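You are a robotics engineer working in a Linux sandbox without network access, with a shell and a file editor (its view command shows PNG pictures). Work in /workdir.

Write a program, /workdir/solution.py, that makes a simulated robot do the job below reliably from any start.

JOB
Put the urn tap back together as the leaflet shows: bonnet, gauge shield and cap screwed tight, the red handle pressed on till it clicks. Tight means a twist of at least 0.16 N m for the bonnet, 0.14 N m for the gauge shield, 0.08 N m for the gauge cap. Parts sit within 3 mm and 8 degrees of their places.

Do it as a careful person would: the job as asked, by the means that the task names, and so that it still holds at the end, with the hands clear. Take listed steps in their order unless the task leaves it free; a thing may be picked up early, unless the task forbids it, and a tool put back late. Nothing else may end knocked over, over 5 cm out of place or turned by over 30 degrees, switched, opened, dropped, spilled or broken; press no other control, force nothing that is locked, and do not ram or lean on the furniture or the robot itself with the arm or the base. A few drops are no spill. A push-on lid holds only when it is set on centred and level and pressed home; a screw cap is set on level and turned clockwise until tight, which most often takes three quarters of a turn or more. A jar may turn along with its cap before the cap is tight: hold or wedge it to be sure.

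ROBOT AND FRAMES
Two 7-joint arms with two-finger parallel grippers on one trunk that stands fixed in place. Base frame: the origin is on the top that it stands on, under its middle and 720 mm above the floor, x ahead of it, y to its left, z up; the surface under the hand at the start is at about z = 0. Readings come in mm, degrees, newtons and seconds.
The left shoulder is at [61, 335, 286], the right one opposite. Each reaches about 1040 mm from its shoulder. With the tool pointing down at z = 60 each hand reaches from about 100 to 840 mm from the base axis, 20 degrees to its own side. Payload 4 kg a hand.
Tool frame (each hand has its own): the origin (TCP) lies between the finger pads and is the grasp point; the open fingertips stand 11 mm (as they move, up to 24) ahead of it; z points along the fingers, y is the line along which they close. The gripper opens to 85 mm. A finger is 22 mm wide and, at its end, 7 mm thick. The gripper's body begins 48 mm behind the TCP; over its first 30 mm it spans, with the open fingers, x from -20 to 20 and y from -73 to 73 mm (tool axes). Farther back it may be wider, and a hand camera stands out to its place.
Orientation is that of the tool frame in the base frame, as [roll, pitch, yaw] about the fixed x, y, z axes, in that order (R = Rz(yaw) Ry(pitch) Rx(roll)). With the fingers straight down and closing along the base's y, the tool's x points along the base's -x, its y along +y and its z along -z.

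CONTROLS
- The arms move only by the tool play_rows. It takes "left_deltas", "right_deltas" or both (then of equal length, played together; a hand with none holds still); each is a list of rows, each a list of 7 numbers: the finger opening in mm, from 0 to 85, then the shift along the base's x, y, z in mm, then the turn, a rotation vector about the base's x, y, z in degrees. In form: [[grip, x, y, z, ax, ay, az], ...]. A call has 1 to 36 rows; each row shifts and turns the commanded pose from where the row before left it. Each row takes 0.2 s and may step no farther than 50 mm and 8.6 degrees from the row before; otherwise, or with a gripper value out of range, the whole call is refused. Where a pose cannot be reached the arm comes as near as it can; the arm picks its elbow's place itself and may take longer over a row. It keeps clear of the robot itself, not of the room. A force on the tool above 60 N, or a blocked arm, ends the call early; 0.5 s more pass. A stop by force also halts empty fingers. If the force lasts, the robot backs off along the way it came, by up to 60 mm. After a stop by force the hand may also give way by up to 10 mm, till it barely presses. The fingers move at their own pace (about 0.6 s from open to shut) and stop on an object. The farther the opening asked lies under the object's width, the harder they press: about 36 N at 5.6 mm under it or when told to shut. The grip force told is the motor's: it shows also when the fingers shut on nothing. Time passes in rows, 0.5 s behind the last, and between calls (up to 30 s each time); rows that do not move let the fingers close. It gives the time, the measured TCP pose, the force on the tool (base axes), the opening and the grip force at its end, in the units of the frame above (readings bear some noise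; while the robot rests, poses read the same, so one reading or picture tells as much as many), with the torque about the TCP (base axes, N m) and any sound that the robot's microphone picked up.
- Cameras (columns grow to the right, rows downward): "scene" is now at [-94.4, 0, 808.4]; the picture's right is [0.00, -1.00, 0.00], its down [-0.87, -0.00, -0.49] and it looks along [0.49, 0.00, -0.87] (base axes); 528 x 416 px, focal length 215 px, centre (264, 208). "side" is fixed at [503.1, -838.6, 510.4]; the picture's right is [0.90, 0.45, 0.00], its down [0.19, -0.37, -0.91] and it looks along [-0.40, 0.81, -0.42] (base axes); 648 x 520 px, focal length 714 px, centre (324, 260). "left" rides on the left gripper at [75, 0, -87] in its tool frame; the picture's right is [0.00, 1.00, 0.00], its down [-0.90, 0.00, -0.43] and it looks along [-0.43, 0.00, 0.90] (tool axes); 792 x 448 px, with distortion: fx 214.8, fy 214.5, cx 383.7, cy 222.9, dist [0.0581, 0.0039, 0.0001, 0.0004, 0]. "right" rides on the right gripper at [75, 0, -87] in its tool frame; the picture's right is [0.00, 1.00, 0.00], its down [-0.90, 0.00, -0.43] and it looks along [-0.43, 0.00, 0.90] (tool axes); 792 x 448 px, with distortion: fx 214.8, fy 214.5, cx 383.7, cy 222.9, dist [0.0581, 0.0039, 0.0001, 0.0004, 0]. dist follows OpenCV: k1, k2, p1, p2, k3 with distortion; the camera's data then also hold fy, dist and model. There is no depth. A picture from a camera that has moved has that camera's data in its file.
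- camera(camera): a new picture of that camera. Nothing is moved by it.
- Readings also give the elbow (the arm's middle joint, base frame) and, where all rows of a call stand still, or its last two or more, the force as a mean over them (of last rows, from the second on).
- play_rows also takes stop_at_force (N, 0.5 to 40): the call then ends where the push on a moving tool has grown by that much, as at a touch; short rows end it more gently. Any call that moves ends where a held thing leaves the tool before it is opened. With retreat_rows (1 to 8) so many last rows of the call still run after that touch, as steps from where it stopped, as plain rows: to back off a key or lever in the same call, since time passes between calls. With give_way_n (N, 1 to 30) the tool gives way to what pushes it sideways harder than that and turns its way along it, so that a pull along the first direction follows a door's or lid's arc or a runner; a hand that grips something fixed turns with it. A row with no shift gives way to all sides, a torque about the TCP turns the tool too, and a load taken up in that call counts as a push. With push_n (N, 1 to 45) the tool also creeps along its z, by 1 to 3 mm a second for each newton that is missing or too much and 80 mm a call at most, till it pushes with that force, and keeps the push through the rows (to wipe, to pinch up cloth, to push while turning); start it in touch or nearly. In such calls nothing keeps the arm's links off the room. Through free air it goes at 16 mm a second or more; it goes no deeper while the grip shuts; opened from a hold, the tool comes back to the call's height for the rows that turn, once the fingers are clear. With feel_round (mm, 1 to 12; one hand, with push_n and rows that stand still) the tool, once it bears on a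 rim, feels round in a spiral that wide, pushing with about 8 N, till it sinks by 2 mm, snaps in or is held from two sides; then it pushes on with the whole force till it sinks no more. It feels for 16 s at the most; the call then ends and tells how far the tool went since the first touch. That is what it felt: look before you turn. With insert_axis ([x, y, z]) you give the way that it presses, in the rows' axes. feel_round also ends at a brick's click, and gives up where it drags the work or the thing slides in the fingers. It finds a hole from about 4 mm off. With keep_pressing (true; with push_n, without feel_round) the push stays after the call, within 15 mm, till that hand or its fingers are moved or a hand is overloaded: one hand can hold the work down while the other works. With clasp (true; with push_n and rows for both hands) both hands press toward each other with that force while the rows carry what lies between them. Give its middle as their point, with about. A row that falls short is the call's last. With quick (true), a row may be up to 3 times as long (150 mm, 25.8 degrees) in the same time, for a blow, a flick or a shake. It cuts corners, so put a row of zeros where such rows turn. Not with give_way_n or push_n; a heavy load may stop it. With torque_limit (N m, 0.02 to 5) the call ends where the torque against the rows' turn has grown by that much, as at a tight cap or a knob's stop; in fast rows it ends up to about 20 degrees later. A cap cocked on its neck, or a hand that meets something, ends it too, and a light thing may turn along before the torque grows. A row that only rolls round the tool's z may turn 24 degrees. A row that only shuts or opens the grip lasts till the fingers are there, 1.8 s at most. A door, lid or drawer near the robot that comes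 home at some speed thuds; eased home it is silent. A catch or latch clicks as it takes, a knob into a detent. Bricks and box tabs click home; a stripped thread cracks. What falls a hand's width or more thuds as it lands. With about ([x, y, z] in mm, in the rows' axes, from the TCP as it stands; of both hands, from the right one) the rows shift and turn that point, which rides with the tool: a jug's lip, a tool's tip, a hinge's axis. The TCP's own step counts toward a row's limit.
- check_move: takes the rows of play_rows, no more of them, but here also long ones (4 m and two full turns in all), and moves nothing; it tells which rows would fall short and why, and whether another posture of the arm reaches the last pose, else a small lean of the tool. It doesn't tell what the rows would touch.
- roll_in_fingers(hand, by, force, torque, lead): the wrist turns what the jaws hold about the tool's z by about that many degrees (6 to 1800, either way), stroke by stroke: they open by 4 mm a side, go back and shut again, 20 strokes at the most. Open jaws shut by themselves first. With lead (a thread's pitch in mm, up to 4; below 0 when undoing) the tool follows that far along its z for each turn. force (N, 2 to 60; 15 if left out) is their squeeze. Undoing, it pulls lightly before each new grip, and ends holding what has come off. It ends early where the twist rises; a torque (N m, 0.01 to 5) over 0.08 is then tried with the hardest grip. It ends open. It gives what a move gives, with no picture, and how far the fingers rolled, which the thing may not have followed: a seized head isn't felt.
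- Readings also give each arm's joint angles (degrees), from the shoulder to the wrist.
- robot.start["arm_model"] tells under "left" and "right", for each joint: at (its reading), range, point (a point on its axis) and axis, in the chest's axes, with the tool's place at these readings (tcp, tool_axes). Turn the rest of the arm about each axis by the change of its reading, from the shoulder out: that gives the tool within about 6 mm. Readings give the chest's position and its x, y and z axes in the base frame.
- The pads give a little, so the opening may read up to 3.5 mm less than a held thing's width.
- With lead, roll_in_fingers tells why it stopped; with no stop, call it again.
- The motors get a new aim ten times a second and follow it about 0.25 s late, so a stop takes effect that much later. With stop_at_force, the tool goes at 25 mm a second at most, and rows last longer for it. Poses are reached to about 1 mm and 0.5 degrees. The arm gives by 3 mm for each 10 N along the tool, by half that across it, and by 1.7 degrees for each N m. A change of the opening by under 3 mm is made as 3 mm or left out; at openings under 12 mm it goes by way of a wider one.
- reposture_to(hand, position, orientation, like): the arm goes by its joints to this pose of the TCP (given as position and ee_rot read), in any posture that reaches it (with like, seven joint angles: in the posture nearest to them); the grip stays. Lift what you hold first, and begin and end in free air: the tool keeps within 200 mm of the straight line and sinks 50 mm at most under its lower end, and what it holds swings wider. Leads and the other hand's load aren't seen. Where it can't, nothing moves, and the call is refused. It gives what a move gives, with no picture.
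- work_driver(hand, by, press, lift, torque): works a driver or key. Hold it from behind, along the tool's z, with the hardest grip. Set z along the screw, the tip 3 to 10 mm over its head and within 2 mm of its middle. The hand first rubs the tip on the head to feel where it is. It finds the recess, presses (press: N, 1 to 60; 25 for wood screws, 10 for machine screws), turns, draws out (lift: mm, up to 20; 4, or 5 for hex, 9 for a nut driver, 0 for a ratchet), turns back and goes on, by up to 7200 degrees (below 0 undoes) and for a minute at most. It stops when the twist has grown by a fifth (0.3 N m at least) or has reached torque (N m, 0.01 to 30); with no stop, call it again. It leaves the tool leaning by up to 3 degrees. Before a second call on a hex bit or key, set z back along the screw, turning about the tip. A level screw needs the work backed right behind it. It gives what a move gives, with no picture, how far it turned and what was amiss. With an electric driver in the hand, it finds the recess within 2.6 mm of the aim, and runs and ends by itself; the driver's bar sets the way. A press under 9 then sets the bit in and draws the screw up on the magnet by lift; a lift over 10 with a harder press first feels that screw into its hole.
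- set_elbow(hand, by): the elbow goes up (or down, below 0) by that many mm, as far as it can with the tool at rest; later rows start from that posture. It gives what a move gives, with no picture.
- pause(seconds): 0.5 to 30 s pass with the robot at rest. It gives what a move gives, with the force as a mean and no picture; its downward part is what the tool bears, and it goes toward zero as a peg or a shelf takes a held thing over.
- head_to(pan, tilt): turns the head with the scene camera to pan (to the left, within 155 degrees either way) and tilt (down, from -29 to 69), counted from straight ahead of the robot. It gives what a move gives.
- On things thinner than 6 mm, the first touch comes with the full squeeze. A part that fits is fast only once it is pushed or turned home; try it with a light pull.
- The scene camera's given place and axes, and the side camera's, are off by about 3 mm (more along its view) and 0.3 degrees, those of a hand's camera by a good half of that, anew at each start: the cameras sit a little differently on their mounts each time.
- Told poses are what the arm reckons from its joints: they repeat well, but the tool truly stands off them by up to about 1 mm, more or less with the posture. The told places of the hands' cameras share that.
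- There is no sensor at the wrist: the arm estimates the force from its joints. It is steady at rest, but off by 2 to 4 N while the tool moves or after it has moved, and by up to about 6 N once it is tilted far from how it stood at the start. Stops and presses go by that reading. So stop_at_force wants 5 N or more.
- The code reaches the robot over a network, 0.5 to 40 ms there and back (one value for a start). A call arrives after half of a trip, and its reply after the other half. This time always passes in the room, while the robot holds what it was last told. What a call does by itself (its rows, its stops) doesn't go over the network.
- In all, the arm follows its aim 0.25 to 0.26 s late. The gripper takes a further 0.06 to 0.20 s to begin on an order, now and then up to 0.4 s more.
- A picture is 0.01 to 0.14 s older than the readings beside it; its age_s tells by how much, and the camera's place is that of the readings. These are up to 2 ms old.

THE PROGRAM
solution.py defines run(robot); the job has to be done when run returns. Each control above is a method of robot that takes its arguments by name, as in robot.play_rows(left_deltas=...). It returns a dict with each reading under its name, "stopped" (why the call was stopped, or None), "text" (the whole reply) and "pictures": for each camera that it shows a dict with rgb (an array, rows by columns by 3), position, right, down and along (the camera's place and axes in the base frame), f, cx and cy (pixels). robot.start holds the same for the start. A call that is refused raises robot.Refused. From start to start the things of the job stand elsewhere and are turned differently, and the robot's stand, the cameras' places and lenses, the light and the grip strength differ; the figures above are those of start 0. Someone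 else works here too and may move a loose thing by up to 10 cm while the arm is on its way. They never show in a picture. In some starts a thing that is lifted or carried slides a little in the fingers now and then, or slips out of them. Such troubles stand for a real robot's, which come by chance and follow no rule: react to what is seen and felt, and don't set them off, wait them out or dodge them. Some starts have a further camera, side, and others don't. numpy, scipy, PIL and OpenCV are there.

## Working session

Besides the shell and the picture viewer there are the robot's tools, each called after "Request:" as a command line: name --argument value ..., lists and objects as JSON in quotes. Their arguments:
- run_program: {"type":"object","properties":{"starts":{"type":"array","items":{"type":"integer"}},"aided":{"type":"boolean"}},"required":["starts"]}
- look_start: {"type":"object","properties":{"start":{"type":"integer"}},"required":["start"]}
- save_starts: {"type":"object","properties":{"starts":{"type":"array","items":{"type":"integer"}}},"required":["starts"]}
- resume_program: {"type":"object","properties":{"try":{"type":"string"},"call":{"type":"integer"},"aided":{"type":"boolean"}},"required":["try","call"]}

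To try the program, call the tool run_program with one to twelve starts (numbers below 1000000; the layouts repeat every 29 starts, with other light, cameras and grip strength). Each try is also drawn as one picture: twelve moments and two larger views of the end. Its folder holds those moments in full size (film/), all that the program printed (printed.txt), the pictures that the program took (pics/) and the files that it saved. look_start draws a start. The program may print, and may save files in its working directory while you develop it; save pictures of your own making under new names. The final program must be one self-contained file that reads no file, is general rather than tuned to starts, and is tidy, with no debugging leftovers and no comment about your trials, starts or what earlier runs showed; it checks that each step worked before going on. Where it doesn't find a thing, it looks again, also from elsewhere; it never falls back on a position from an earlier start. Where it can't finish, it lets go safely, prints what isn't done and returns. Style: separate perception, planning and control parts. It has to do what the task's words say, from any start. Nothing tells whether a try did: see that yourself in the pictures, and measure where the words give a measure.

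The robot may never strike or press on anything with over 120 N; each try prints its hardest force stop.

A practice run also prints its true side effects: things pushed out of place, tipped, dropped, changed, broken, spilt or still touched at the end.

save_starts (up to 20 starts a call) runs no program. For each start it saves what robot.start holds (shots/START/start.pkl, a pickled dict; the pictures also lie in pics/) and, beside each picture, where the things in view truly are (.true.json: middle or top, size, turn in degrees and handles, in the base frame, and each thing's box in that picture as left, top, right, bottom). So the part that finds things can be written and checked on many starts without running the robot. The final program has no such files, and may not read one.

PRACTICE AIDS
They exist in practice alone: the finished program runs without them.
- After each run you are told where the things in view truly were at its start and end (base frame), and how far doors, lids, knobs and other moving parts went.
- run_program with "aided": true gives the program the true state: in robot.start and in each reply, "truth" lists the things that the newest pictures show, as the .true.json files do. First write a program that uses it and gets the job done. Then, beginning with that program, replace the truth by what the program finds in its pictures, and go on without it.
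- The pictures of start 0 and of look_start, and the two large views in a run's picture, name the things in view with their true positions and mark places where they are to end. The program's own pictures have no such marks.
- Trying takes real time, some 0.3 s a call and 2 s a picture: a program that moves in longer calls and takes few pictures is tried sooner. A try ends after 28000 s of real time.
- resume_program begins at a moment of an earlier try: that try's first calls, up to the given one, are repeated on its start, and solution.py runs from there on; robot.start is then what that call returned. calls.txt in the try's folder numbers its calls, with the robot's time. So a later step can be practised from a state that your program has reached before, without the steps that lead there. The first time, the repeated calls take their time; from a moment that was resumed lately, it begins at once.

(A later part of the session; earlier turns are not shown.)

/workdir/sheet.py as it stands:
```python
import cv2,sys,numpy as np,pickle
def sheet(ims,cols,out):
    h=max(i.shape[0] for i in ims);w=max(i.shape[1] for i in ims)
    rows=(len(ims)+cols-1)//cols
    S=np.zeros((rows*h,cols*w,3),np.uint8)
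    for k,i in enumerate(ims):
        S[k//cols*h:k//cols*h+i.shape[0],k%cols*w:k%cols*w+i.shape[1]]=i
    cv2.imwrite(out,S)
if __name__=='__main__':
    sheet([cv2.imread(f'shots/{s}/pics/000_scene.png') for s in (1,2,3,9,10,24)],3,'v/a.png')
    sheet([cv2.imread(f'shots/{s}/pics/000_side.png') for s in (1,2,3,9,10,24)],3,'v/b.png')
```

View /workdir/v/a.png

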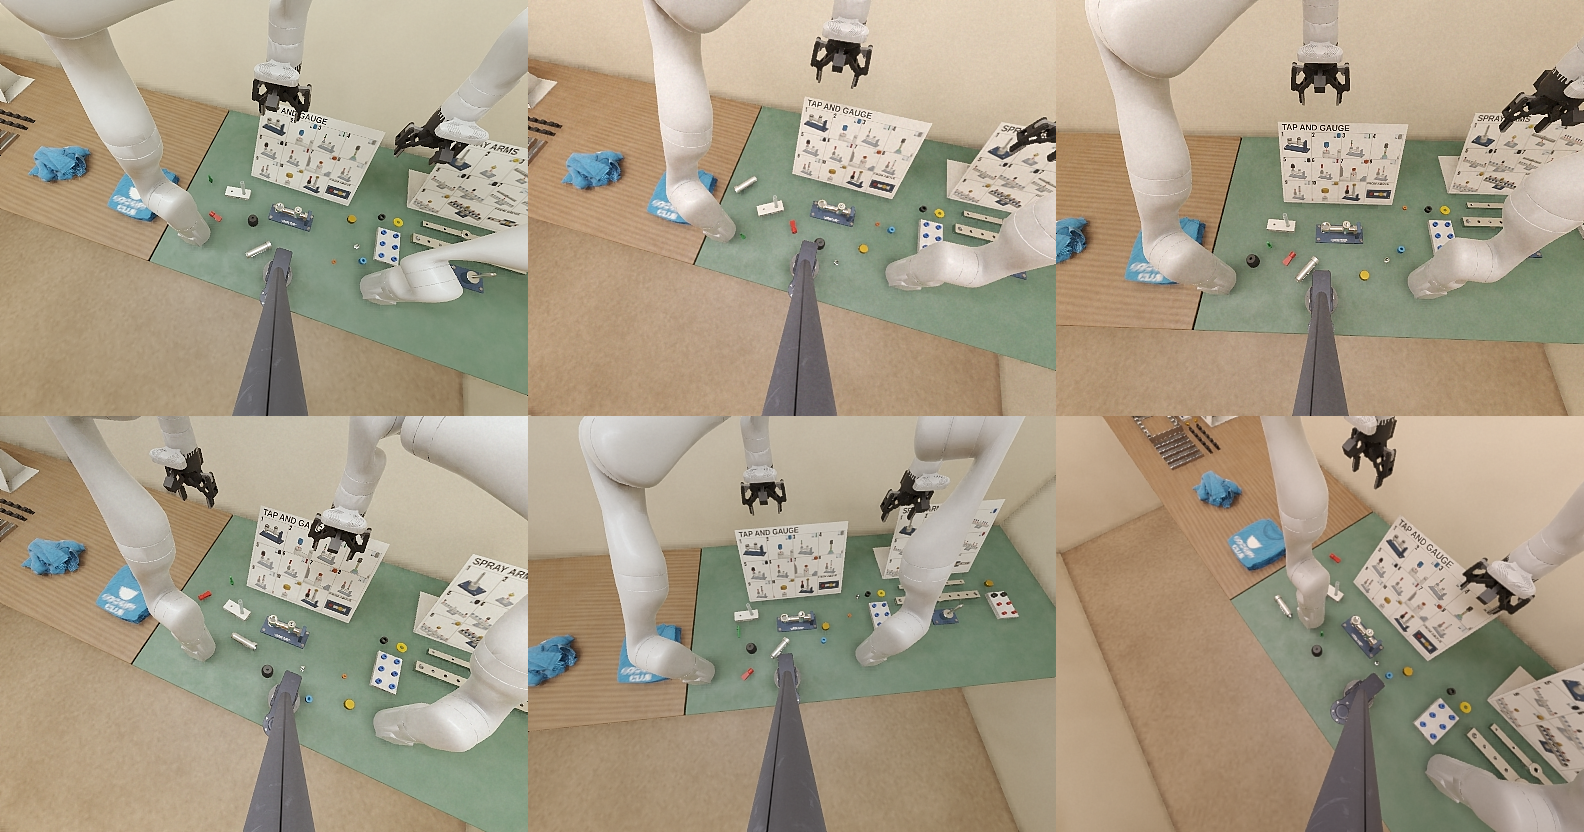

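View /workdir/v/b.png

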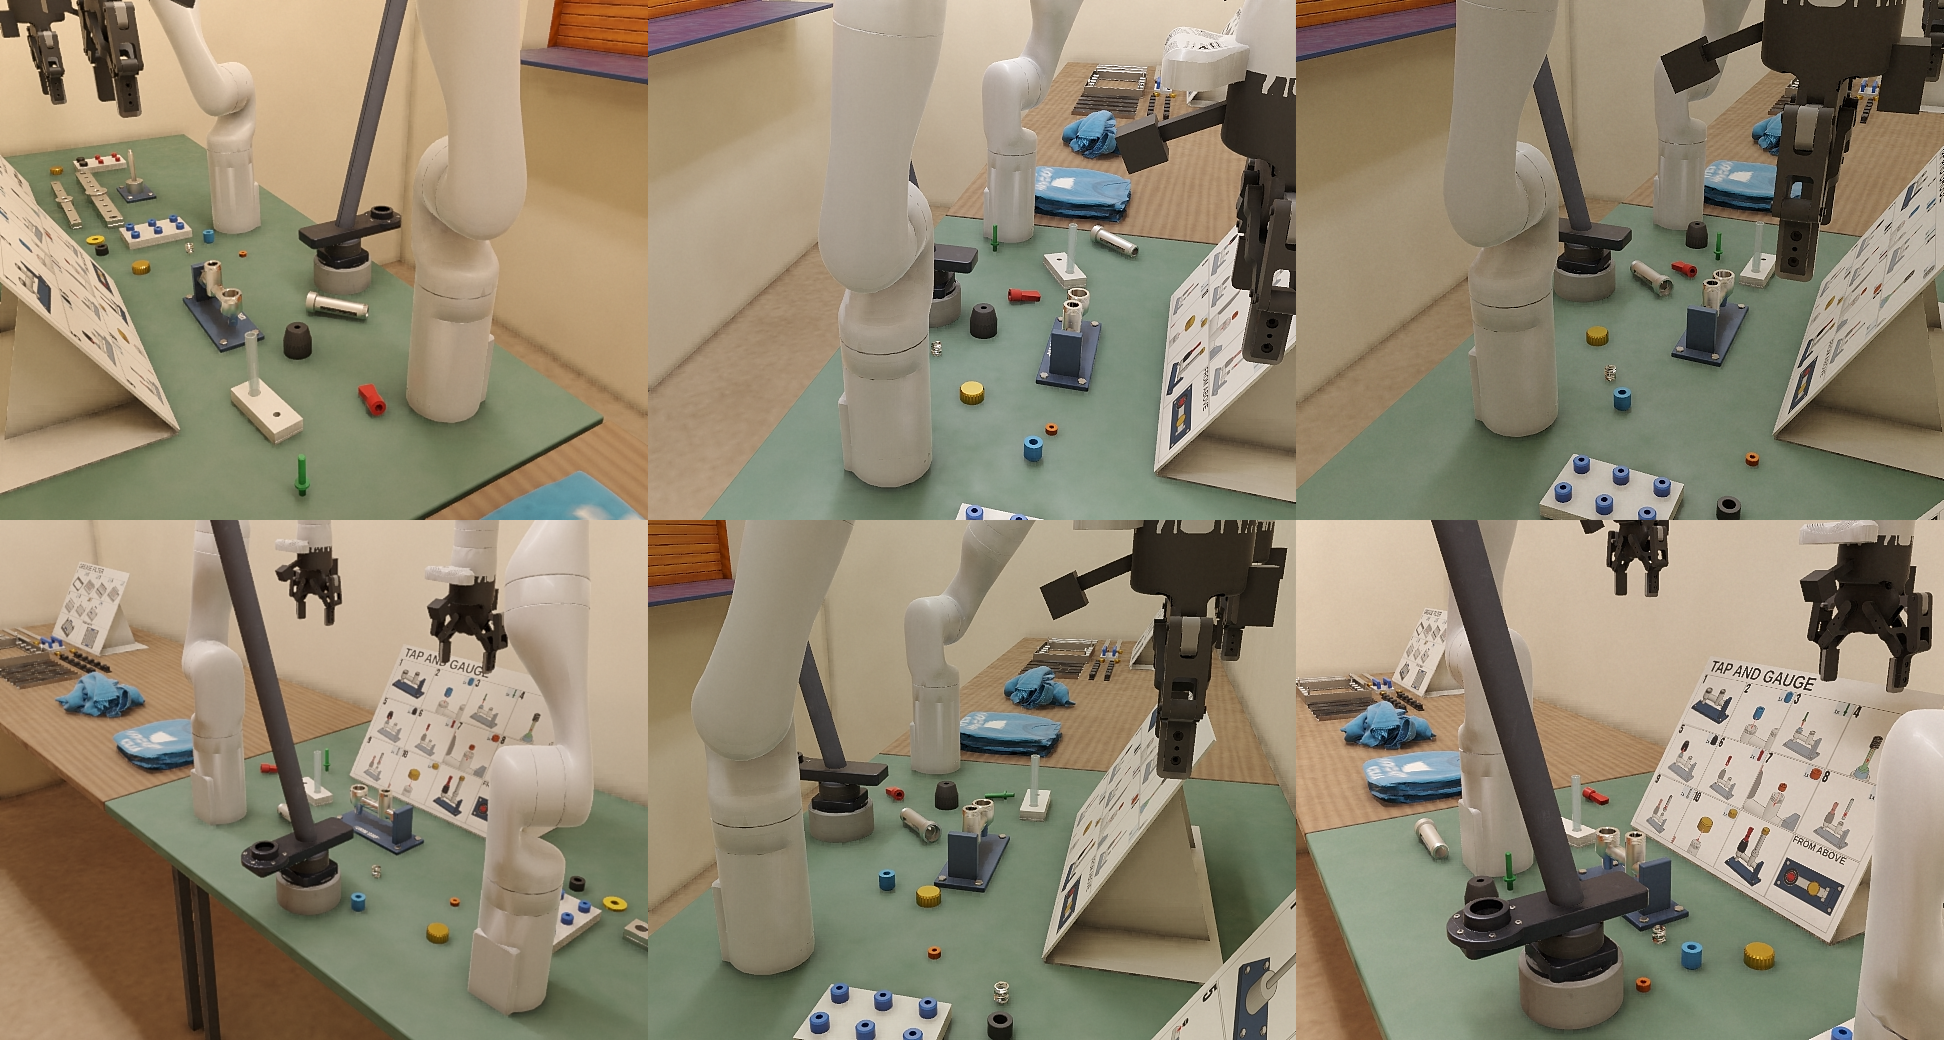

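```bash
cd /workdir; cat > explib.py <<'E'
import numpy as np, cv2, pickle
from scipy.spatial.transform import Rotation as Rot
def rpy(r): return Rot.from_euler('xyz', r, degrees=True)
def down(yaw): return rpy([180,0,yaw])
class X:
    def __init__(s,robot):
        s.r=robot; s.last=robot.start; s.g={'left':85,'right':85}; s.n=0
    def pose(s,h): return np.array(s.last[h+'_position'],float), rpy(s.last[h+'_ee_rot'])
    def rows(s,h,p,R,g=None,step=45,ang=8):
        p0,R0=s.pose(h)
        if g is not None: s.g[h]=g
        dp=np.array(p,float)-p0; dr=np.degrees((R*R0.inv()).as_rotvec())
        n=int(max(1,np.ceil(np.linalg.norm(dp)/step),np.ceil(np.linalg.norm(dr)/ang)))
        return [[s.g[h],*(dp/n),*(dr/n)] for _ in range(n)]
    def play(s,h,rows,**k):
        rows=[[float(v) for v in r] for r in rows]
        for i in range(0,len(rows),36):
            s.last=s.r.play_rows(**{h+'_deltas':rows[i:i+36]},**k)
        return s.last
    def go(s,h,p,R,g=None,step=45,ang=8,**k):
        r=s.play(h,s.rows(h,p,R,g,step,ang),**k)
        s.say(h,'go %s'%np.round(p,1))
        return r
    def say(s,h,m=''):
        r=s.last
        print(m,'| t',r['t'],r[h+'_position'],r[h+'_ee_rot'],'F',r[h+'_wrist_force'],'M',r[h+'_moment'],'w',r[h+'_width'],r[h+'_grasp_force'],'q',r[h+'_joint angles'],r['stopped'])
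    def pic(s,c,name=None):
        r=s.r.camera(camera=c); p=r['pictures'][c]
        return p
E
cat explib.py > solution.py; cat >> solution.py <<'E'
def run(robot):
    x=X(robot)
    print(robot.start['truth'])
    h='left'
    x.go(h,[330,100,330],down(180))
    print(x.last['text']); print(x.last.keys(), list(x.last.get('pictures',{})))
    R=Rot.from_euler('y',-30,degrees=True)*down(180)
    for z,xx in ((190,440),(110,395),(50,355)):
        ys=(90,-20,-130) if z!=110 else (-130,-20,90)
        for y in ys:
            if z==50: 
                x.go(h,[375,y,95],Rot.from_euler('y',-15,degrees=True)*down(180))
            else: x.go(h,[xx,y,z],R)
            x.pic(h)
    x.go(h,[330,0,200],down(180))
    r=robot.camera(camera='left'); print(r['text'], r.keys())
    print(robot.check_move(left_deltas=[[85,-200,0,-150,0,0,0]]))
    print(robot.check_move(left_deltas=[[85,-300,100,-180,0,0,0]]))
E
```

```text
(no output)
```

Request:
run_program --starts '[0]' --aided true

```text
start 0: the program ran to its end; ended at 16 s after 23 calls; force stops 0; side effects: none; picture: runs/003_start0/film.png
truly, at the start (base frame, mm): seat cup middle [189.0, -318.0, 11.0], turned 25.0 degrees; valve stem middle [200.0, 214.0, 26.0], turned -23.0 degrees; valve spring middle [101.0, -91.0, 8.0], turned -131.0 degrees; gauge seal middle [194.0, -164.0, 4.0], turned -141.0 degrees; sight tube middle [284.0, 138.0, 54.0], turned -91.0 degrees; bonnet middle [179.0, -99.0, 21.0], turned -130.0 degrees; tap handle middle [218.0, 79.0, 9.0], turned 73.0 degrees; gauge shield middle [403.0, 322.0, 14.0], turned -158.0 degrees; gauge cap middle [247.0, -179.0, 8.0], turned 151.0 degrees; leaflet middle [489.0, -24.0, 133.0], turned -91.0 degrees; wash jet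 middle [303.0, -375.0, 17.0], turned -91.0 degrees; spacer bush middle [371.0, -367.0, 8.0], turned -91.0 degrees; wash jet middle [258.0, -374.0, 17.0], turned -91.0 degrees; wash jet middle [302.0, -419.0, 17.0], turned -91.0 degrees; wash jet middle [257.0, -418.0, 17.0], turned -91.0 degrees; wash jet middle [213.0, -373.0, 17.0], turned -91.0 degrees
truly, at the end (base frame, mm): seat cup middle [189.0, -318.0, 11.0], turned 25.0 degrees; valve stem middle [200.0, 214.0, 26.0], turned -23.0 degrees; valve spring middle [101.0, -91.0, 8.0], turned -131.0 degrees; gauge seal middle [194.0, -164.0, 4.0], turned -141.0 degrees; sight tube middle [284.0, 138.0, 54.0], turned -91.0 degrees; bonnet middle [179.0, -99.0, 21.0], turned -130.0 degrees; tap handle middle [218.0, 79.0, 9.0], turned 73.0 degrees; gauge shield middle [403.0, 322.0, 14.0], turned -158.0 degrees; gauge cap middle [247.0, -179.0, 8.0], turned 151.0 degrees; leaflet middle [489.0, -24.0, 133.0], turned -91.0 degrees; draining block middle [284.0, 163.0, 9.0], turned -91.0 degrees; wash jet middle [303.0, -375.0, 17.0], turned -91.0 degrees; spacer bush middle [371.0, -367.0, 8.0], turned -91.0 degrees; wash jet middle [258.0, -374.0, 17.0], turned -91.0 degrees; wash jet middle [302.0, -419.0, 17.0], turned -91.0 degrees; wash jet middle [257.0, -418.0, 17.0], turned -91.0 degrees
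: the arm would meet the robot's body; short by 17.0 mm and 0.0 degrees; no clear posture reaches the last pose from here)", 'left hand would fall short': "row 1 (row 1: the arm would meet the robot's body; short by 17.0 mm and 0.0 degrees; no clear posture reaches the last pose from here)", 'truth': [{'name': 'seat cup', 'centre': [189.0, -318.0, 11.0], 'size': [21.0, 21.0, 22.0], 'yaw': 25.0, 'tilt': 0, 'foot_top_z': [0.0, 22.0]}, {'name': 'valve stem', 'centre': [200.0, 214.0, 26.0], 'size': [16.0, 16.0, 52.0], 'yaw': -23.0, 'tilt': 0, 'foot_top_z': [0.0, 53.0]}, {'name': 'valve spring', 'centre': [101.0, -91.0, 8.0], 'size': [15.0, 15.0, 16.0], 'yaw': -131.0, 'tilt': 0, 'foot_top_z': [0.0, 16.0]}, {'name': 'gauge seal', 'centre': [194.0, -164.0, 4.0], 'size': [14.0, 14.0, 8.0], 'yaw': -141.0, 'tilt': 0, 'foot_top_z': [0.0, 8.0]}, {'name': 'sight tube', 'centre': [284.0, 138.0, 54.0], 'size': [14.0, 14.0, 100.0], 'yaw': -91.0, 'tilt': 0, 'foot_top_z': [4.0, 104.0]}, {'name': 'bonnet', 'centre': [179.0, -99.0, 21.0], 'size': [41.0, 41.0, 41.0], 'yaw': -130.0, 'tilt': 0, 'foot_top_z': [0.0, 41.0]}, {'name': 'tap handle', 'centre': [218.0, 79.0, 9.0], 'size': [21.0, 20.0, 50.0], 'yaw': 73.0, 'tilt': 99, 'foot_top_z': [-5.0, 23.0]}, {'name': 'gauge shield', 'centre': [403.0, 322.0, 14.0], 'size': [32.0, 32.0, 96.0], 'yaw': -158.0, 'tilt': 93, 'foot_top_z': [-4.0, 32.0]}, {'name': 'gauge cap', 'centre': [247.0, -179.0, 8.0], 'size': [32.0, 32.0, 15.0], 'yaw': 151.0, 'tilt': 0, 'foot_top_z': [0.0, 15.0]}, {'name': 'leaflet', 'centre': [489.0, -24.0, 133.0], 'size': [420.0, 193.0, 265.0], 'yaw': -91.0, 'tilt': 0, 'foot_top_z': [0.0, 265.0]}, {'name': 'draining block', 'centre': [284.0, 163.0, 9.0], 'size': [100.0, 40.0, 18.0], 'yaw': -91.0, 'tilt': 0, 'foot_top_z': [0.0, 18.0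]}, {'name': 'wash jet', 'centre': [303.0, -375.0, 17.0], 'size': [18.0, 18.0, 22.0], 'yaw': -91.0, 'tilt': 0, 'foot_top_z': [6.0, 28.0]}, {'name': 'spacer bush', 'centre': [371.0, -367.0, 8.0], 'size': [24.0, 24.0, 16.0], 'yaw': -91.0, 'tilt': 0, 'foot_top_z': [0.0, 16.0]}, {'name': 'wash jet', 'centre': [258.0, -374.0, 17.0], 'size': [18.0, 18.0, 22.0], 'yaw': -91.0, 'tilt': 0, 'foot_top_z': [6.0, 28.0]}, {'name': 'wash jet', 'centre': [302.0, -419.0, 17.0], 'size': [18.0, 18.0, 22.0], 'yaw': -91.0, 'tilt': 0, 'foot_top_z': [6.0, 28.0]}, {'name': 'wash jet', 'centre': [257.0, -418.0, 17.0], 'size': [18.0, 18.0, 22.0], 'yaw': -91.0, 'tilt': 0, 'foot_top_z': [6.0, 28.0]}], 'pictures': {}}
```

```bash
cd /workdir; ls runs/003_start0 runs/003_start0/pics; cut -c1-420 runs/003_start0/printed.txt | tail -n +2; cat runs/003_start0/calls.txt | cut -c1-200
```

```text
runs/003_start0:
calls.txt
film
film.png
pics
printed.txt
solution.py

runs/003_start0/pics:
000_left.json
000_left.png
000_right.json
000_right.png
000_scene.json
000_scene.png
000_side.json
000_side.png
003_left.json
003_left.png
005_left.json
005_left.png
008_left.json
008_left.png
010_left.json
010_left.png
012_left.json
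012_left.png
014_left.json
014_left.png
016_left.json
016_left.png
019_left.json
019_left.png
021_left.json
021_left.png
024_left.json
024_left.png
go [330 100 330] | t 1.7 [329.9, 99.8, 329.7] [180.0, 0.2, -179.9] F [0.2, -0.1, 0.2] M [-0.02, 0.0, 0.0] w 85.3 0.1 q [8.3, 8.9, -37.4, 94.6, 5.6, 78.2, 133.5] None
t: 1.7
left_position: [329.9, 99.8, 329.7]
left_ee_rot: [180.0, 0.2, -179.9]
left_wrist_force: [0.2, -0.1, 0.2]
left_moment: [-0.02, 0.0, 0.0]
left_width: 85.3
left_grasp_force: 0.1
left_joint angles: [8.3, 8.9, -37.4, 94.6, 5.6, 78.2, 133.5]
left_elbow: [122.1, 327.9, 702.1]
right_position: [349.2, -299.2, 362.0]
right_ee_rot: [180.0, 0.0, -179.9]
right_wrist_force: [-0.3, -0.2, 0.0]
right_moment: [0.06, -0.04, 0.01]
right_width: 85.3
right_grasp_force: 0.1
right_joint angles: [108.8, -31.6, 63.9, 100.7, 28.1, 93.8, 133.5]
right_elbow: [138.0, -531.1, 647.0]
left joints allow a turn about the tool's z of: [40.0, -310.0]
chest position: [0.0, -0.1, 285.8]
chest axes: [[1.0, 0.0, 0.0], [0.0, 1.0, 0.0], [0.0, 0.0, 1.0]]
head pan, tilt: [0.0, 60.9]
dict_keys(['stopped', 'text', 't', 'left_position', 'left_ee_rot', 'left_wrist_force', 'left_moment', 'left_width', 'left_grasp_force', 'left_joint angles', 'left_elbow', 'right_position', 'right_ee_rot', 'right_wrist_force', 'right_moment', 'right_width', 'right_grasp_force', 'right_joint angles', 'right_elbow', "left joints allow a turn about the tool's z of", 'chest position', 'chest axes', 'head pan, tilt', 'trut
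go [440  90 190] | t 3.3 [440.2, 90.0, 190.7] [179.7, 29.8, 179.5] F [-2.0, 0.9, 1.1] M [-0.21, -0.05, -0.03] w 85.3 0.0 q [37.1, 16.7, -11.5, 120.7, 51.5, 32.5, 90.8] None
go [440 -20 190] | t 4.7 [440.1, -20.2, 189.0] [-179.8, 29.8, -179.6] F [-1.2, 1.6, 0.4] M [-0.2, 0.04, -0.1] w 85.3 0.1 q [46.6, 26.5, -14.4, 105.5, 49.5, 43.4, 85.4] None
go [ 440 -130  190] | t 5.8 [439.6, -130.2, 190.4] [179.7, 30.2, -179.8] F [0.8, 1.4, -0.7] M [-0.14, 0.28, -0.15] w 85.3 0.0 q [54.3, 37.4, -16.1, 85.7, 47.4, 55.3, 86.4] None
go [ 395 -130  110] | t 7.0 [395.2, -129.5, 109.9] [-179.7, 30.2, 179.9] F [0.3, 0.7, 0.7] M [-0.11, 0.26, -0.04] w 85.3 0.0 q [61.5, 41.5, -11.0, 95.3, 53.7, 45.5, 71.5] None
go [395 -20 110] | t 8.3 [394.7, -19.6, 110.7] [179.9, 29.7, 179.6] F [-0.7, -0.4, -0.3] M [0.03, 0.02, 0.06] w 85.3 0.1 q [57.1, 32.3, -7.3, 114.8, 61.7, 34.6, 64.7] None
go [395  90 110] | t 9.5 [395.5, 90.0, 110.4] [-179.6, 29.8, -179.7] F [-0.6, -0.3, 0.6] M [0.07, 0.09, -0.03] w 85.3 0.0 q [54.8, 24.7, 2.9, 132.1, 80.4, 22.1, 51.6] None
go [375  90  95] | t 10.8 [375.1, 89.8, 94.9] [179.7, 15.4, -179.9] F [0.3, 1.9, 1.5] M [-0.19, 0.13, 0.01] w 85.3 0.1 q [30.7, 27.1, -20.0, 124.4, 48.6, 27.9, 88.9] None
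go [375 -20  95] | t 12.8 [375.2, -19.2, 94.3] [-180.0, 14.9, -179.9] F [-0.4, 0.8, 0.3] M [-0.08, 0.14, -0.14] w 85.3 0.1 q [39.6, 35.3, -23.5, 108.4, 44.0, 39.1, 86.7] None
go [ 375 -130   95] | t 14.1 [374.4, -130.3, 95.0] [-180.0, 14.9, 179.7] F [-0.6, 1.6, -0.1] M [-0.24, 0.09, -0.07] w 85.3 0.1 q [48.0, 44.6, -25.1, 88.7, 41.5, 50.7, 87.5] None
go [330   0 200] | t 16.2 [330.8, -0.0, 199.7] [-179.8, 0.2, -179.9] F [-0.6, -0.3, 0.5] M [0.05, -0.04, 0.08] w 85.3 0.0 q [22.5, 27.9, -40.7, 98.7, 20.5, 60.8, 109.9] None
taken dict_keys(['stopped', 'text', 'taken', 'truth', 'pictures'])
{'stopped': None, 'text': 'every row is in reach', 'every row is in reach': '', 'truth': [{'name': 'seat cup', 'centre': [189.0, -318.0, 11.0], 'size': [21.0, 21.0, 22.0], 'yaw': 25.0, 'tilt': 0, 'foot_top_z': [0.0, 22.0]}, {'name': 'valve stem', 'centre': [200.0, 214.0, 26.0], 'size': [16.0, 16.0, 52.0], 'yaw': -23.0, 'tilt': 0, 'foot_top_z': [0.0, 53.0]}, {'name': 'valve spring', 'centre': [101.0, -91.0, 8.0], 'siz
{'stopped': None, 'text': "left hand would fall short: row 1 (row 1: the arm would meet the robot's body; short by 17.0 mm and 0.0 degrees; no clear posture reaches the last pose from here)", 'left hand would fall short': "row 1 (row 1: the arm would meet the robot's body; short by 17.0 mm and 0.0 degrees; no clear posture reaches the last pose from here)", 'truth': [{'name': 'seat cup', 'centre': [189.0, -318.0, 11.
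1 1.7 s play_rows
2 3.3 s play_rows
3 3.4 s camera
4 4.7 s play_rows
5 4.7 s camera
6 5.8 s play_rows
7 5.9 s camera
8 7.0 s play_rows
9 7.0 s camera
10 8.3 s play_rows
11 8.4 s camera
12 9.5 s play_rows
13 9.6 s camera
14 10.8 s play_rows
15 10.9 s camera
16 12.8 s play_rows
17 12.8 s camera
18 14.1 s play_rows
19 14.1 s camera
20 16.2 s play_rows
21 16.3 s camera
22 16.3 s check_move
23 16.3 s check_move
```

```bash
cd /workdir; python3 -c "
import cv2,glob
from sheet import sheet
fs=sorted(glob.glob('runs/003_start0/pics/0*_left.png'))[1:]
ims=[cv2.imread(f)[::-1,::-1] for f in fs]
sheet(ims[:6],2,'v/a.png'); sheet(ims[6:],2,'v/b.png')
"
```

```text
(no output)
```

View /workdir/v/a.png

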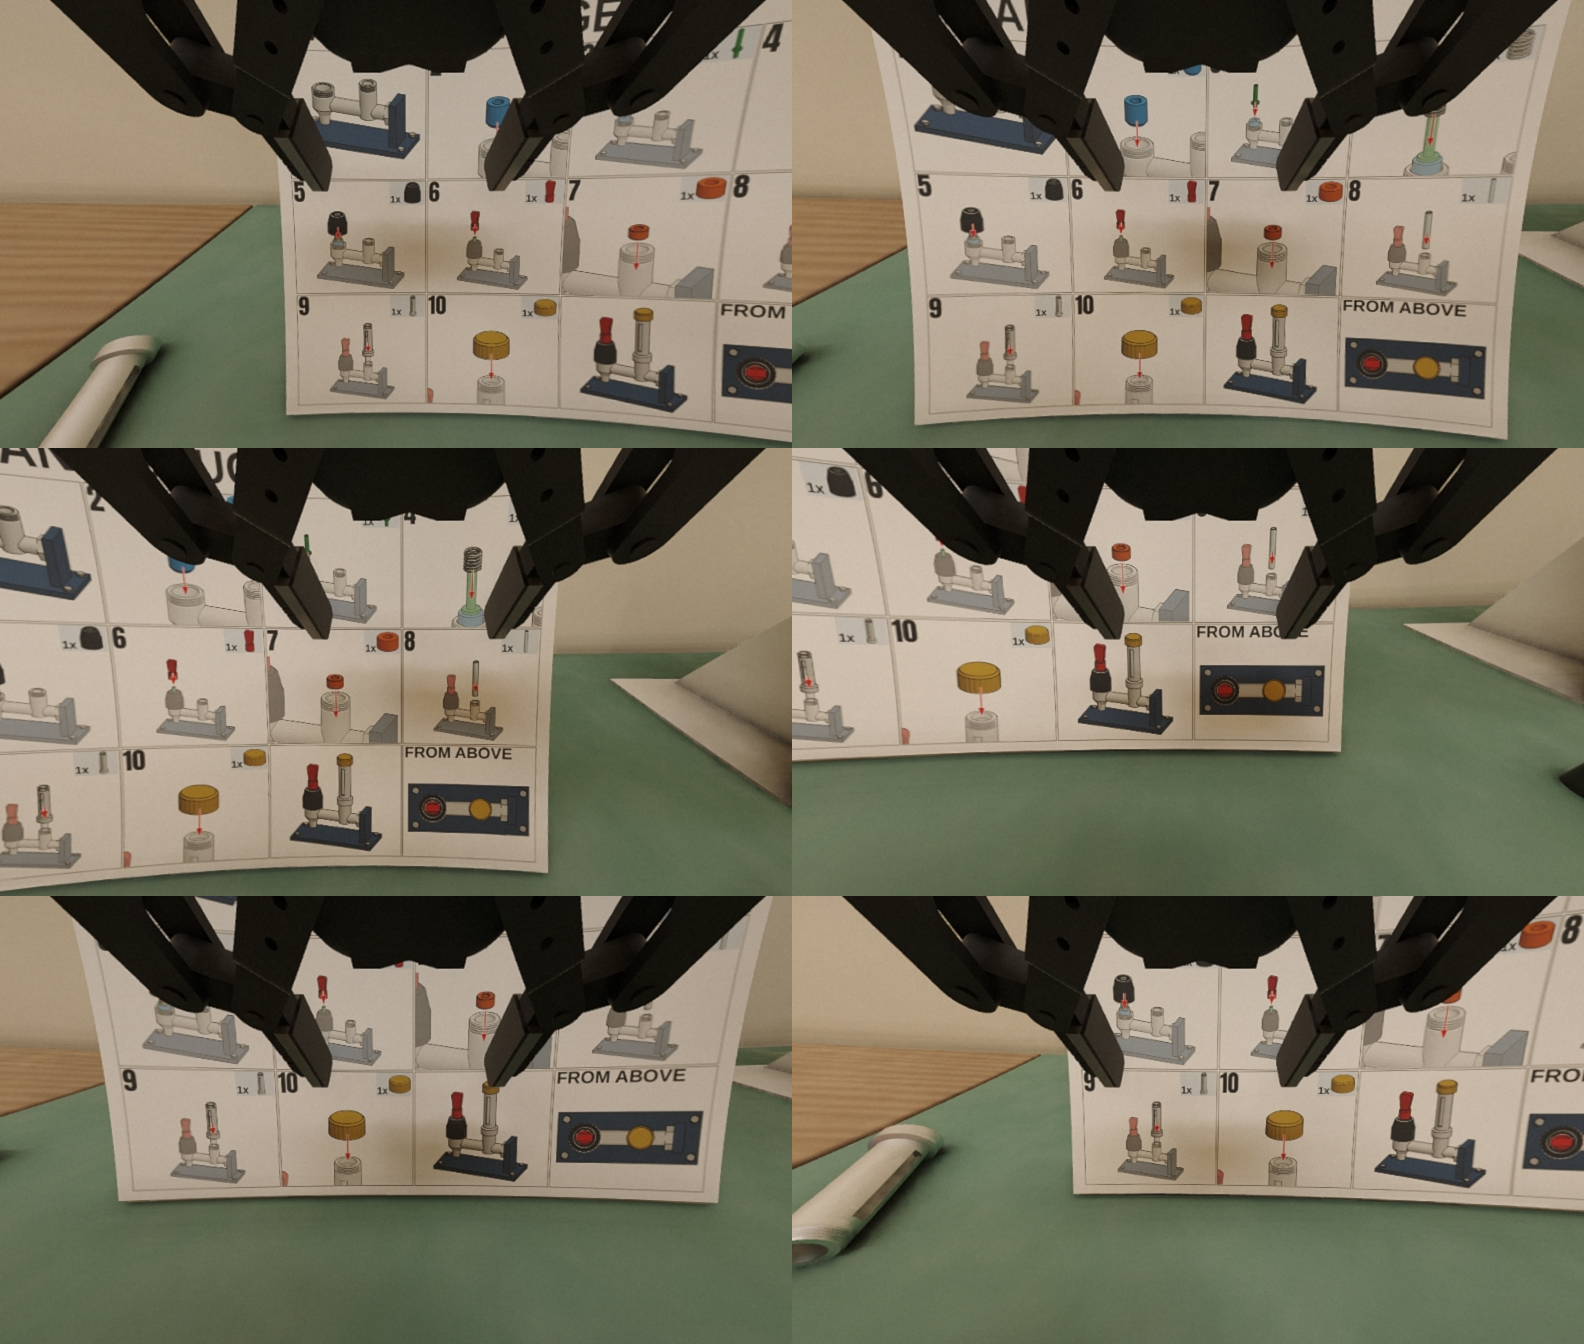

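View /workdir/v/b.png

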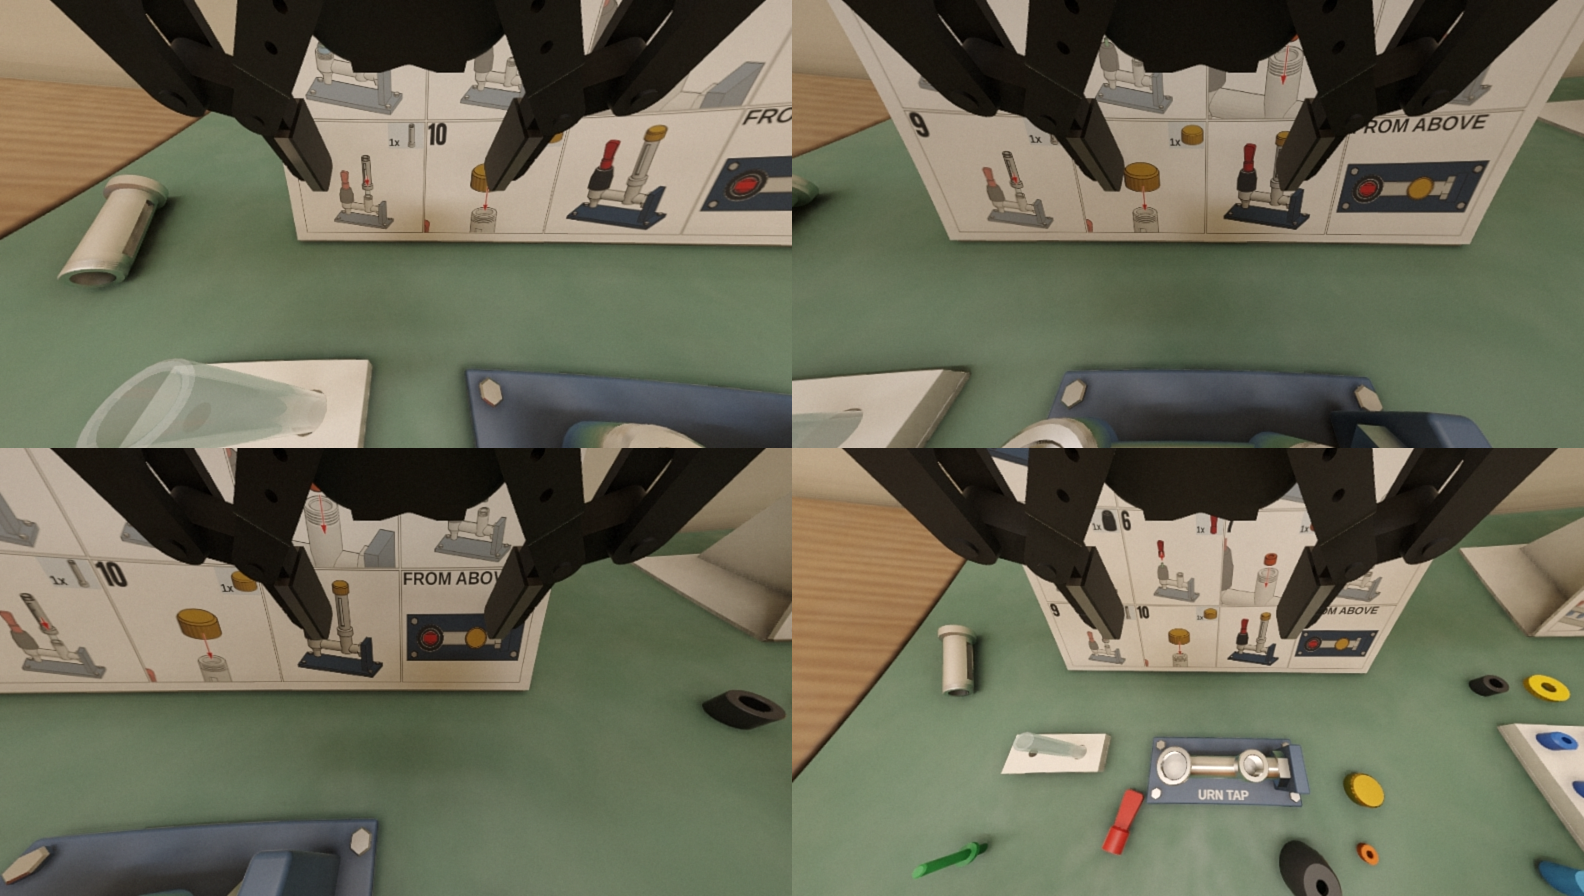

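```bash
cd /workdir; python3 -c "
import cv2,glob
from sheet import sheet
fs=sorted(glob.glob('runs/003_start0/pics/0*_left.png'))[1:]
ims=[cv2.imread(f)[::-1,::-1] for f in fs]
def z(i,x0,y0,w=140,h=130,k=3.6): return cv2.convertScaleAbs(cv2.resize(ims[i][y0:y0+h,x0:x0+w],None,fx=k,fy=k,interpolation=cv2.INTER_CUBIC),alpha=1.35)
sheet([z(0,290,50),z(1,280,60),z(1,415,55),z(2,405,55),z(0,290,175),z(0,425,175),z(0,570,170),z(2,405,175),z(5,280,170),z(3,260,170),z(3,400,170),z(6,560,110)],4,'v/a.png')
"
cat explib.py > solution.py; cat >> solution.py <<'E'
def look(x,h,target,yaw,dist,pitch=0):
    # put target on the camera ray through pixel row ~130
    R=Rot.from_euler('z',yaw,degrees=True)*Rot.from_euler('y',-pitch,degrees=True)*down(180)
    along=np.array([-0.43,0,0.9]); dn=np.array([-0.9,0,-0.43])
    ray=along-0.25*dn; ray/=np.linalg.norm(ray)
    pt=np.array([75,0,-87])+ray*dist
    x.go(h,np.array(target)-R.apply(pt),R); x.pic(h)
def run(robot):
    x=X(robot)
    h='left'
    x.go(h,[330,100,330],down(180))
    x.go(h,[280,30,200],down(180))
    x.go(h,[355,30,90],down(180)); x.pic(h)
    x.go(h,[355,-35,90],down(180)); x.pic(h)
    x.go(h,[300,-35,90],down(180)); x.pic(h)
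    x.go(h,[275,30,90],down(180)); x.pic(h)
    x.go(h,[215,30,150],down(180))
    x.go(h,[230,79,50],down(180)); x.pic(h)
    x.go(h,[230,79,150],down(180));
    x.go(h,[220,214,150],down(180));
    x.go(h,[220,214,80],down(180)); x.pic(h)
    x.go(h,[220,214,150],down(180));
    x.go(h,[400,322,150],down(180));
    x.go(h,[450,322,60],down(180)); x.pic(h)
    x.go(h,[403,322,60],down(180-68)); x.pic(h)
    x.go(h,[403,322,60],down(180-158)); x.pic(h)
    x.go(h,[403,322,60],down(180-248)); x.pic(h)
    x.go(h,[403,322,200],down(180-100))
    x.go(h,[400,322,300],down(180));
    h='right'
    x.go(h,[250,-200,200],down(180))
    x.go(h,[255,-179,50],down(180)); x.pic(h)
    x.go(h,[200,-164,40],down(180)); x.pic(h)
    x.go(h,[200,-164,100],down(180))
    x.go(h,[200,-99,70],down(180)); x.pic(h)
    x.go(h,[255,-99,70],down(180)); x.pic(h)
    x.go(h,[200,-99,100],down(180))
    x.go(h,[120,-100,70],down(120)); x.pic(h)
    x.go(h,[101,-91,40],down(90)); x.pic(h)
    x.go(h,[200,-200,150],down(120))
    x.go(h,[200,-318,50],down(90)); x.pic(h)
E
```

```text
(no output)
```

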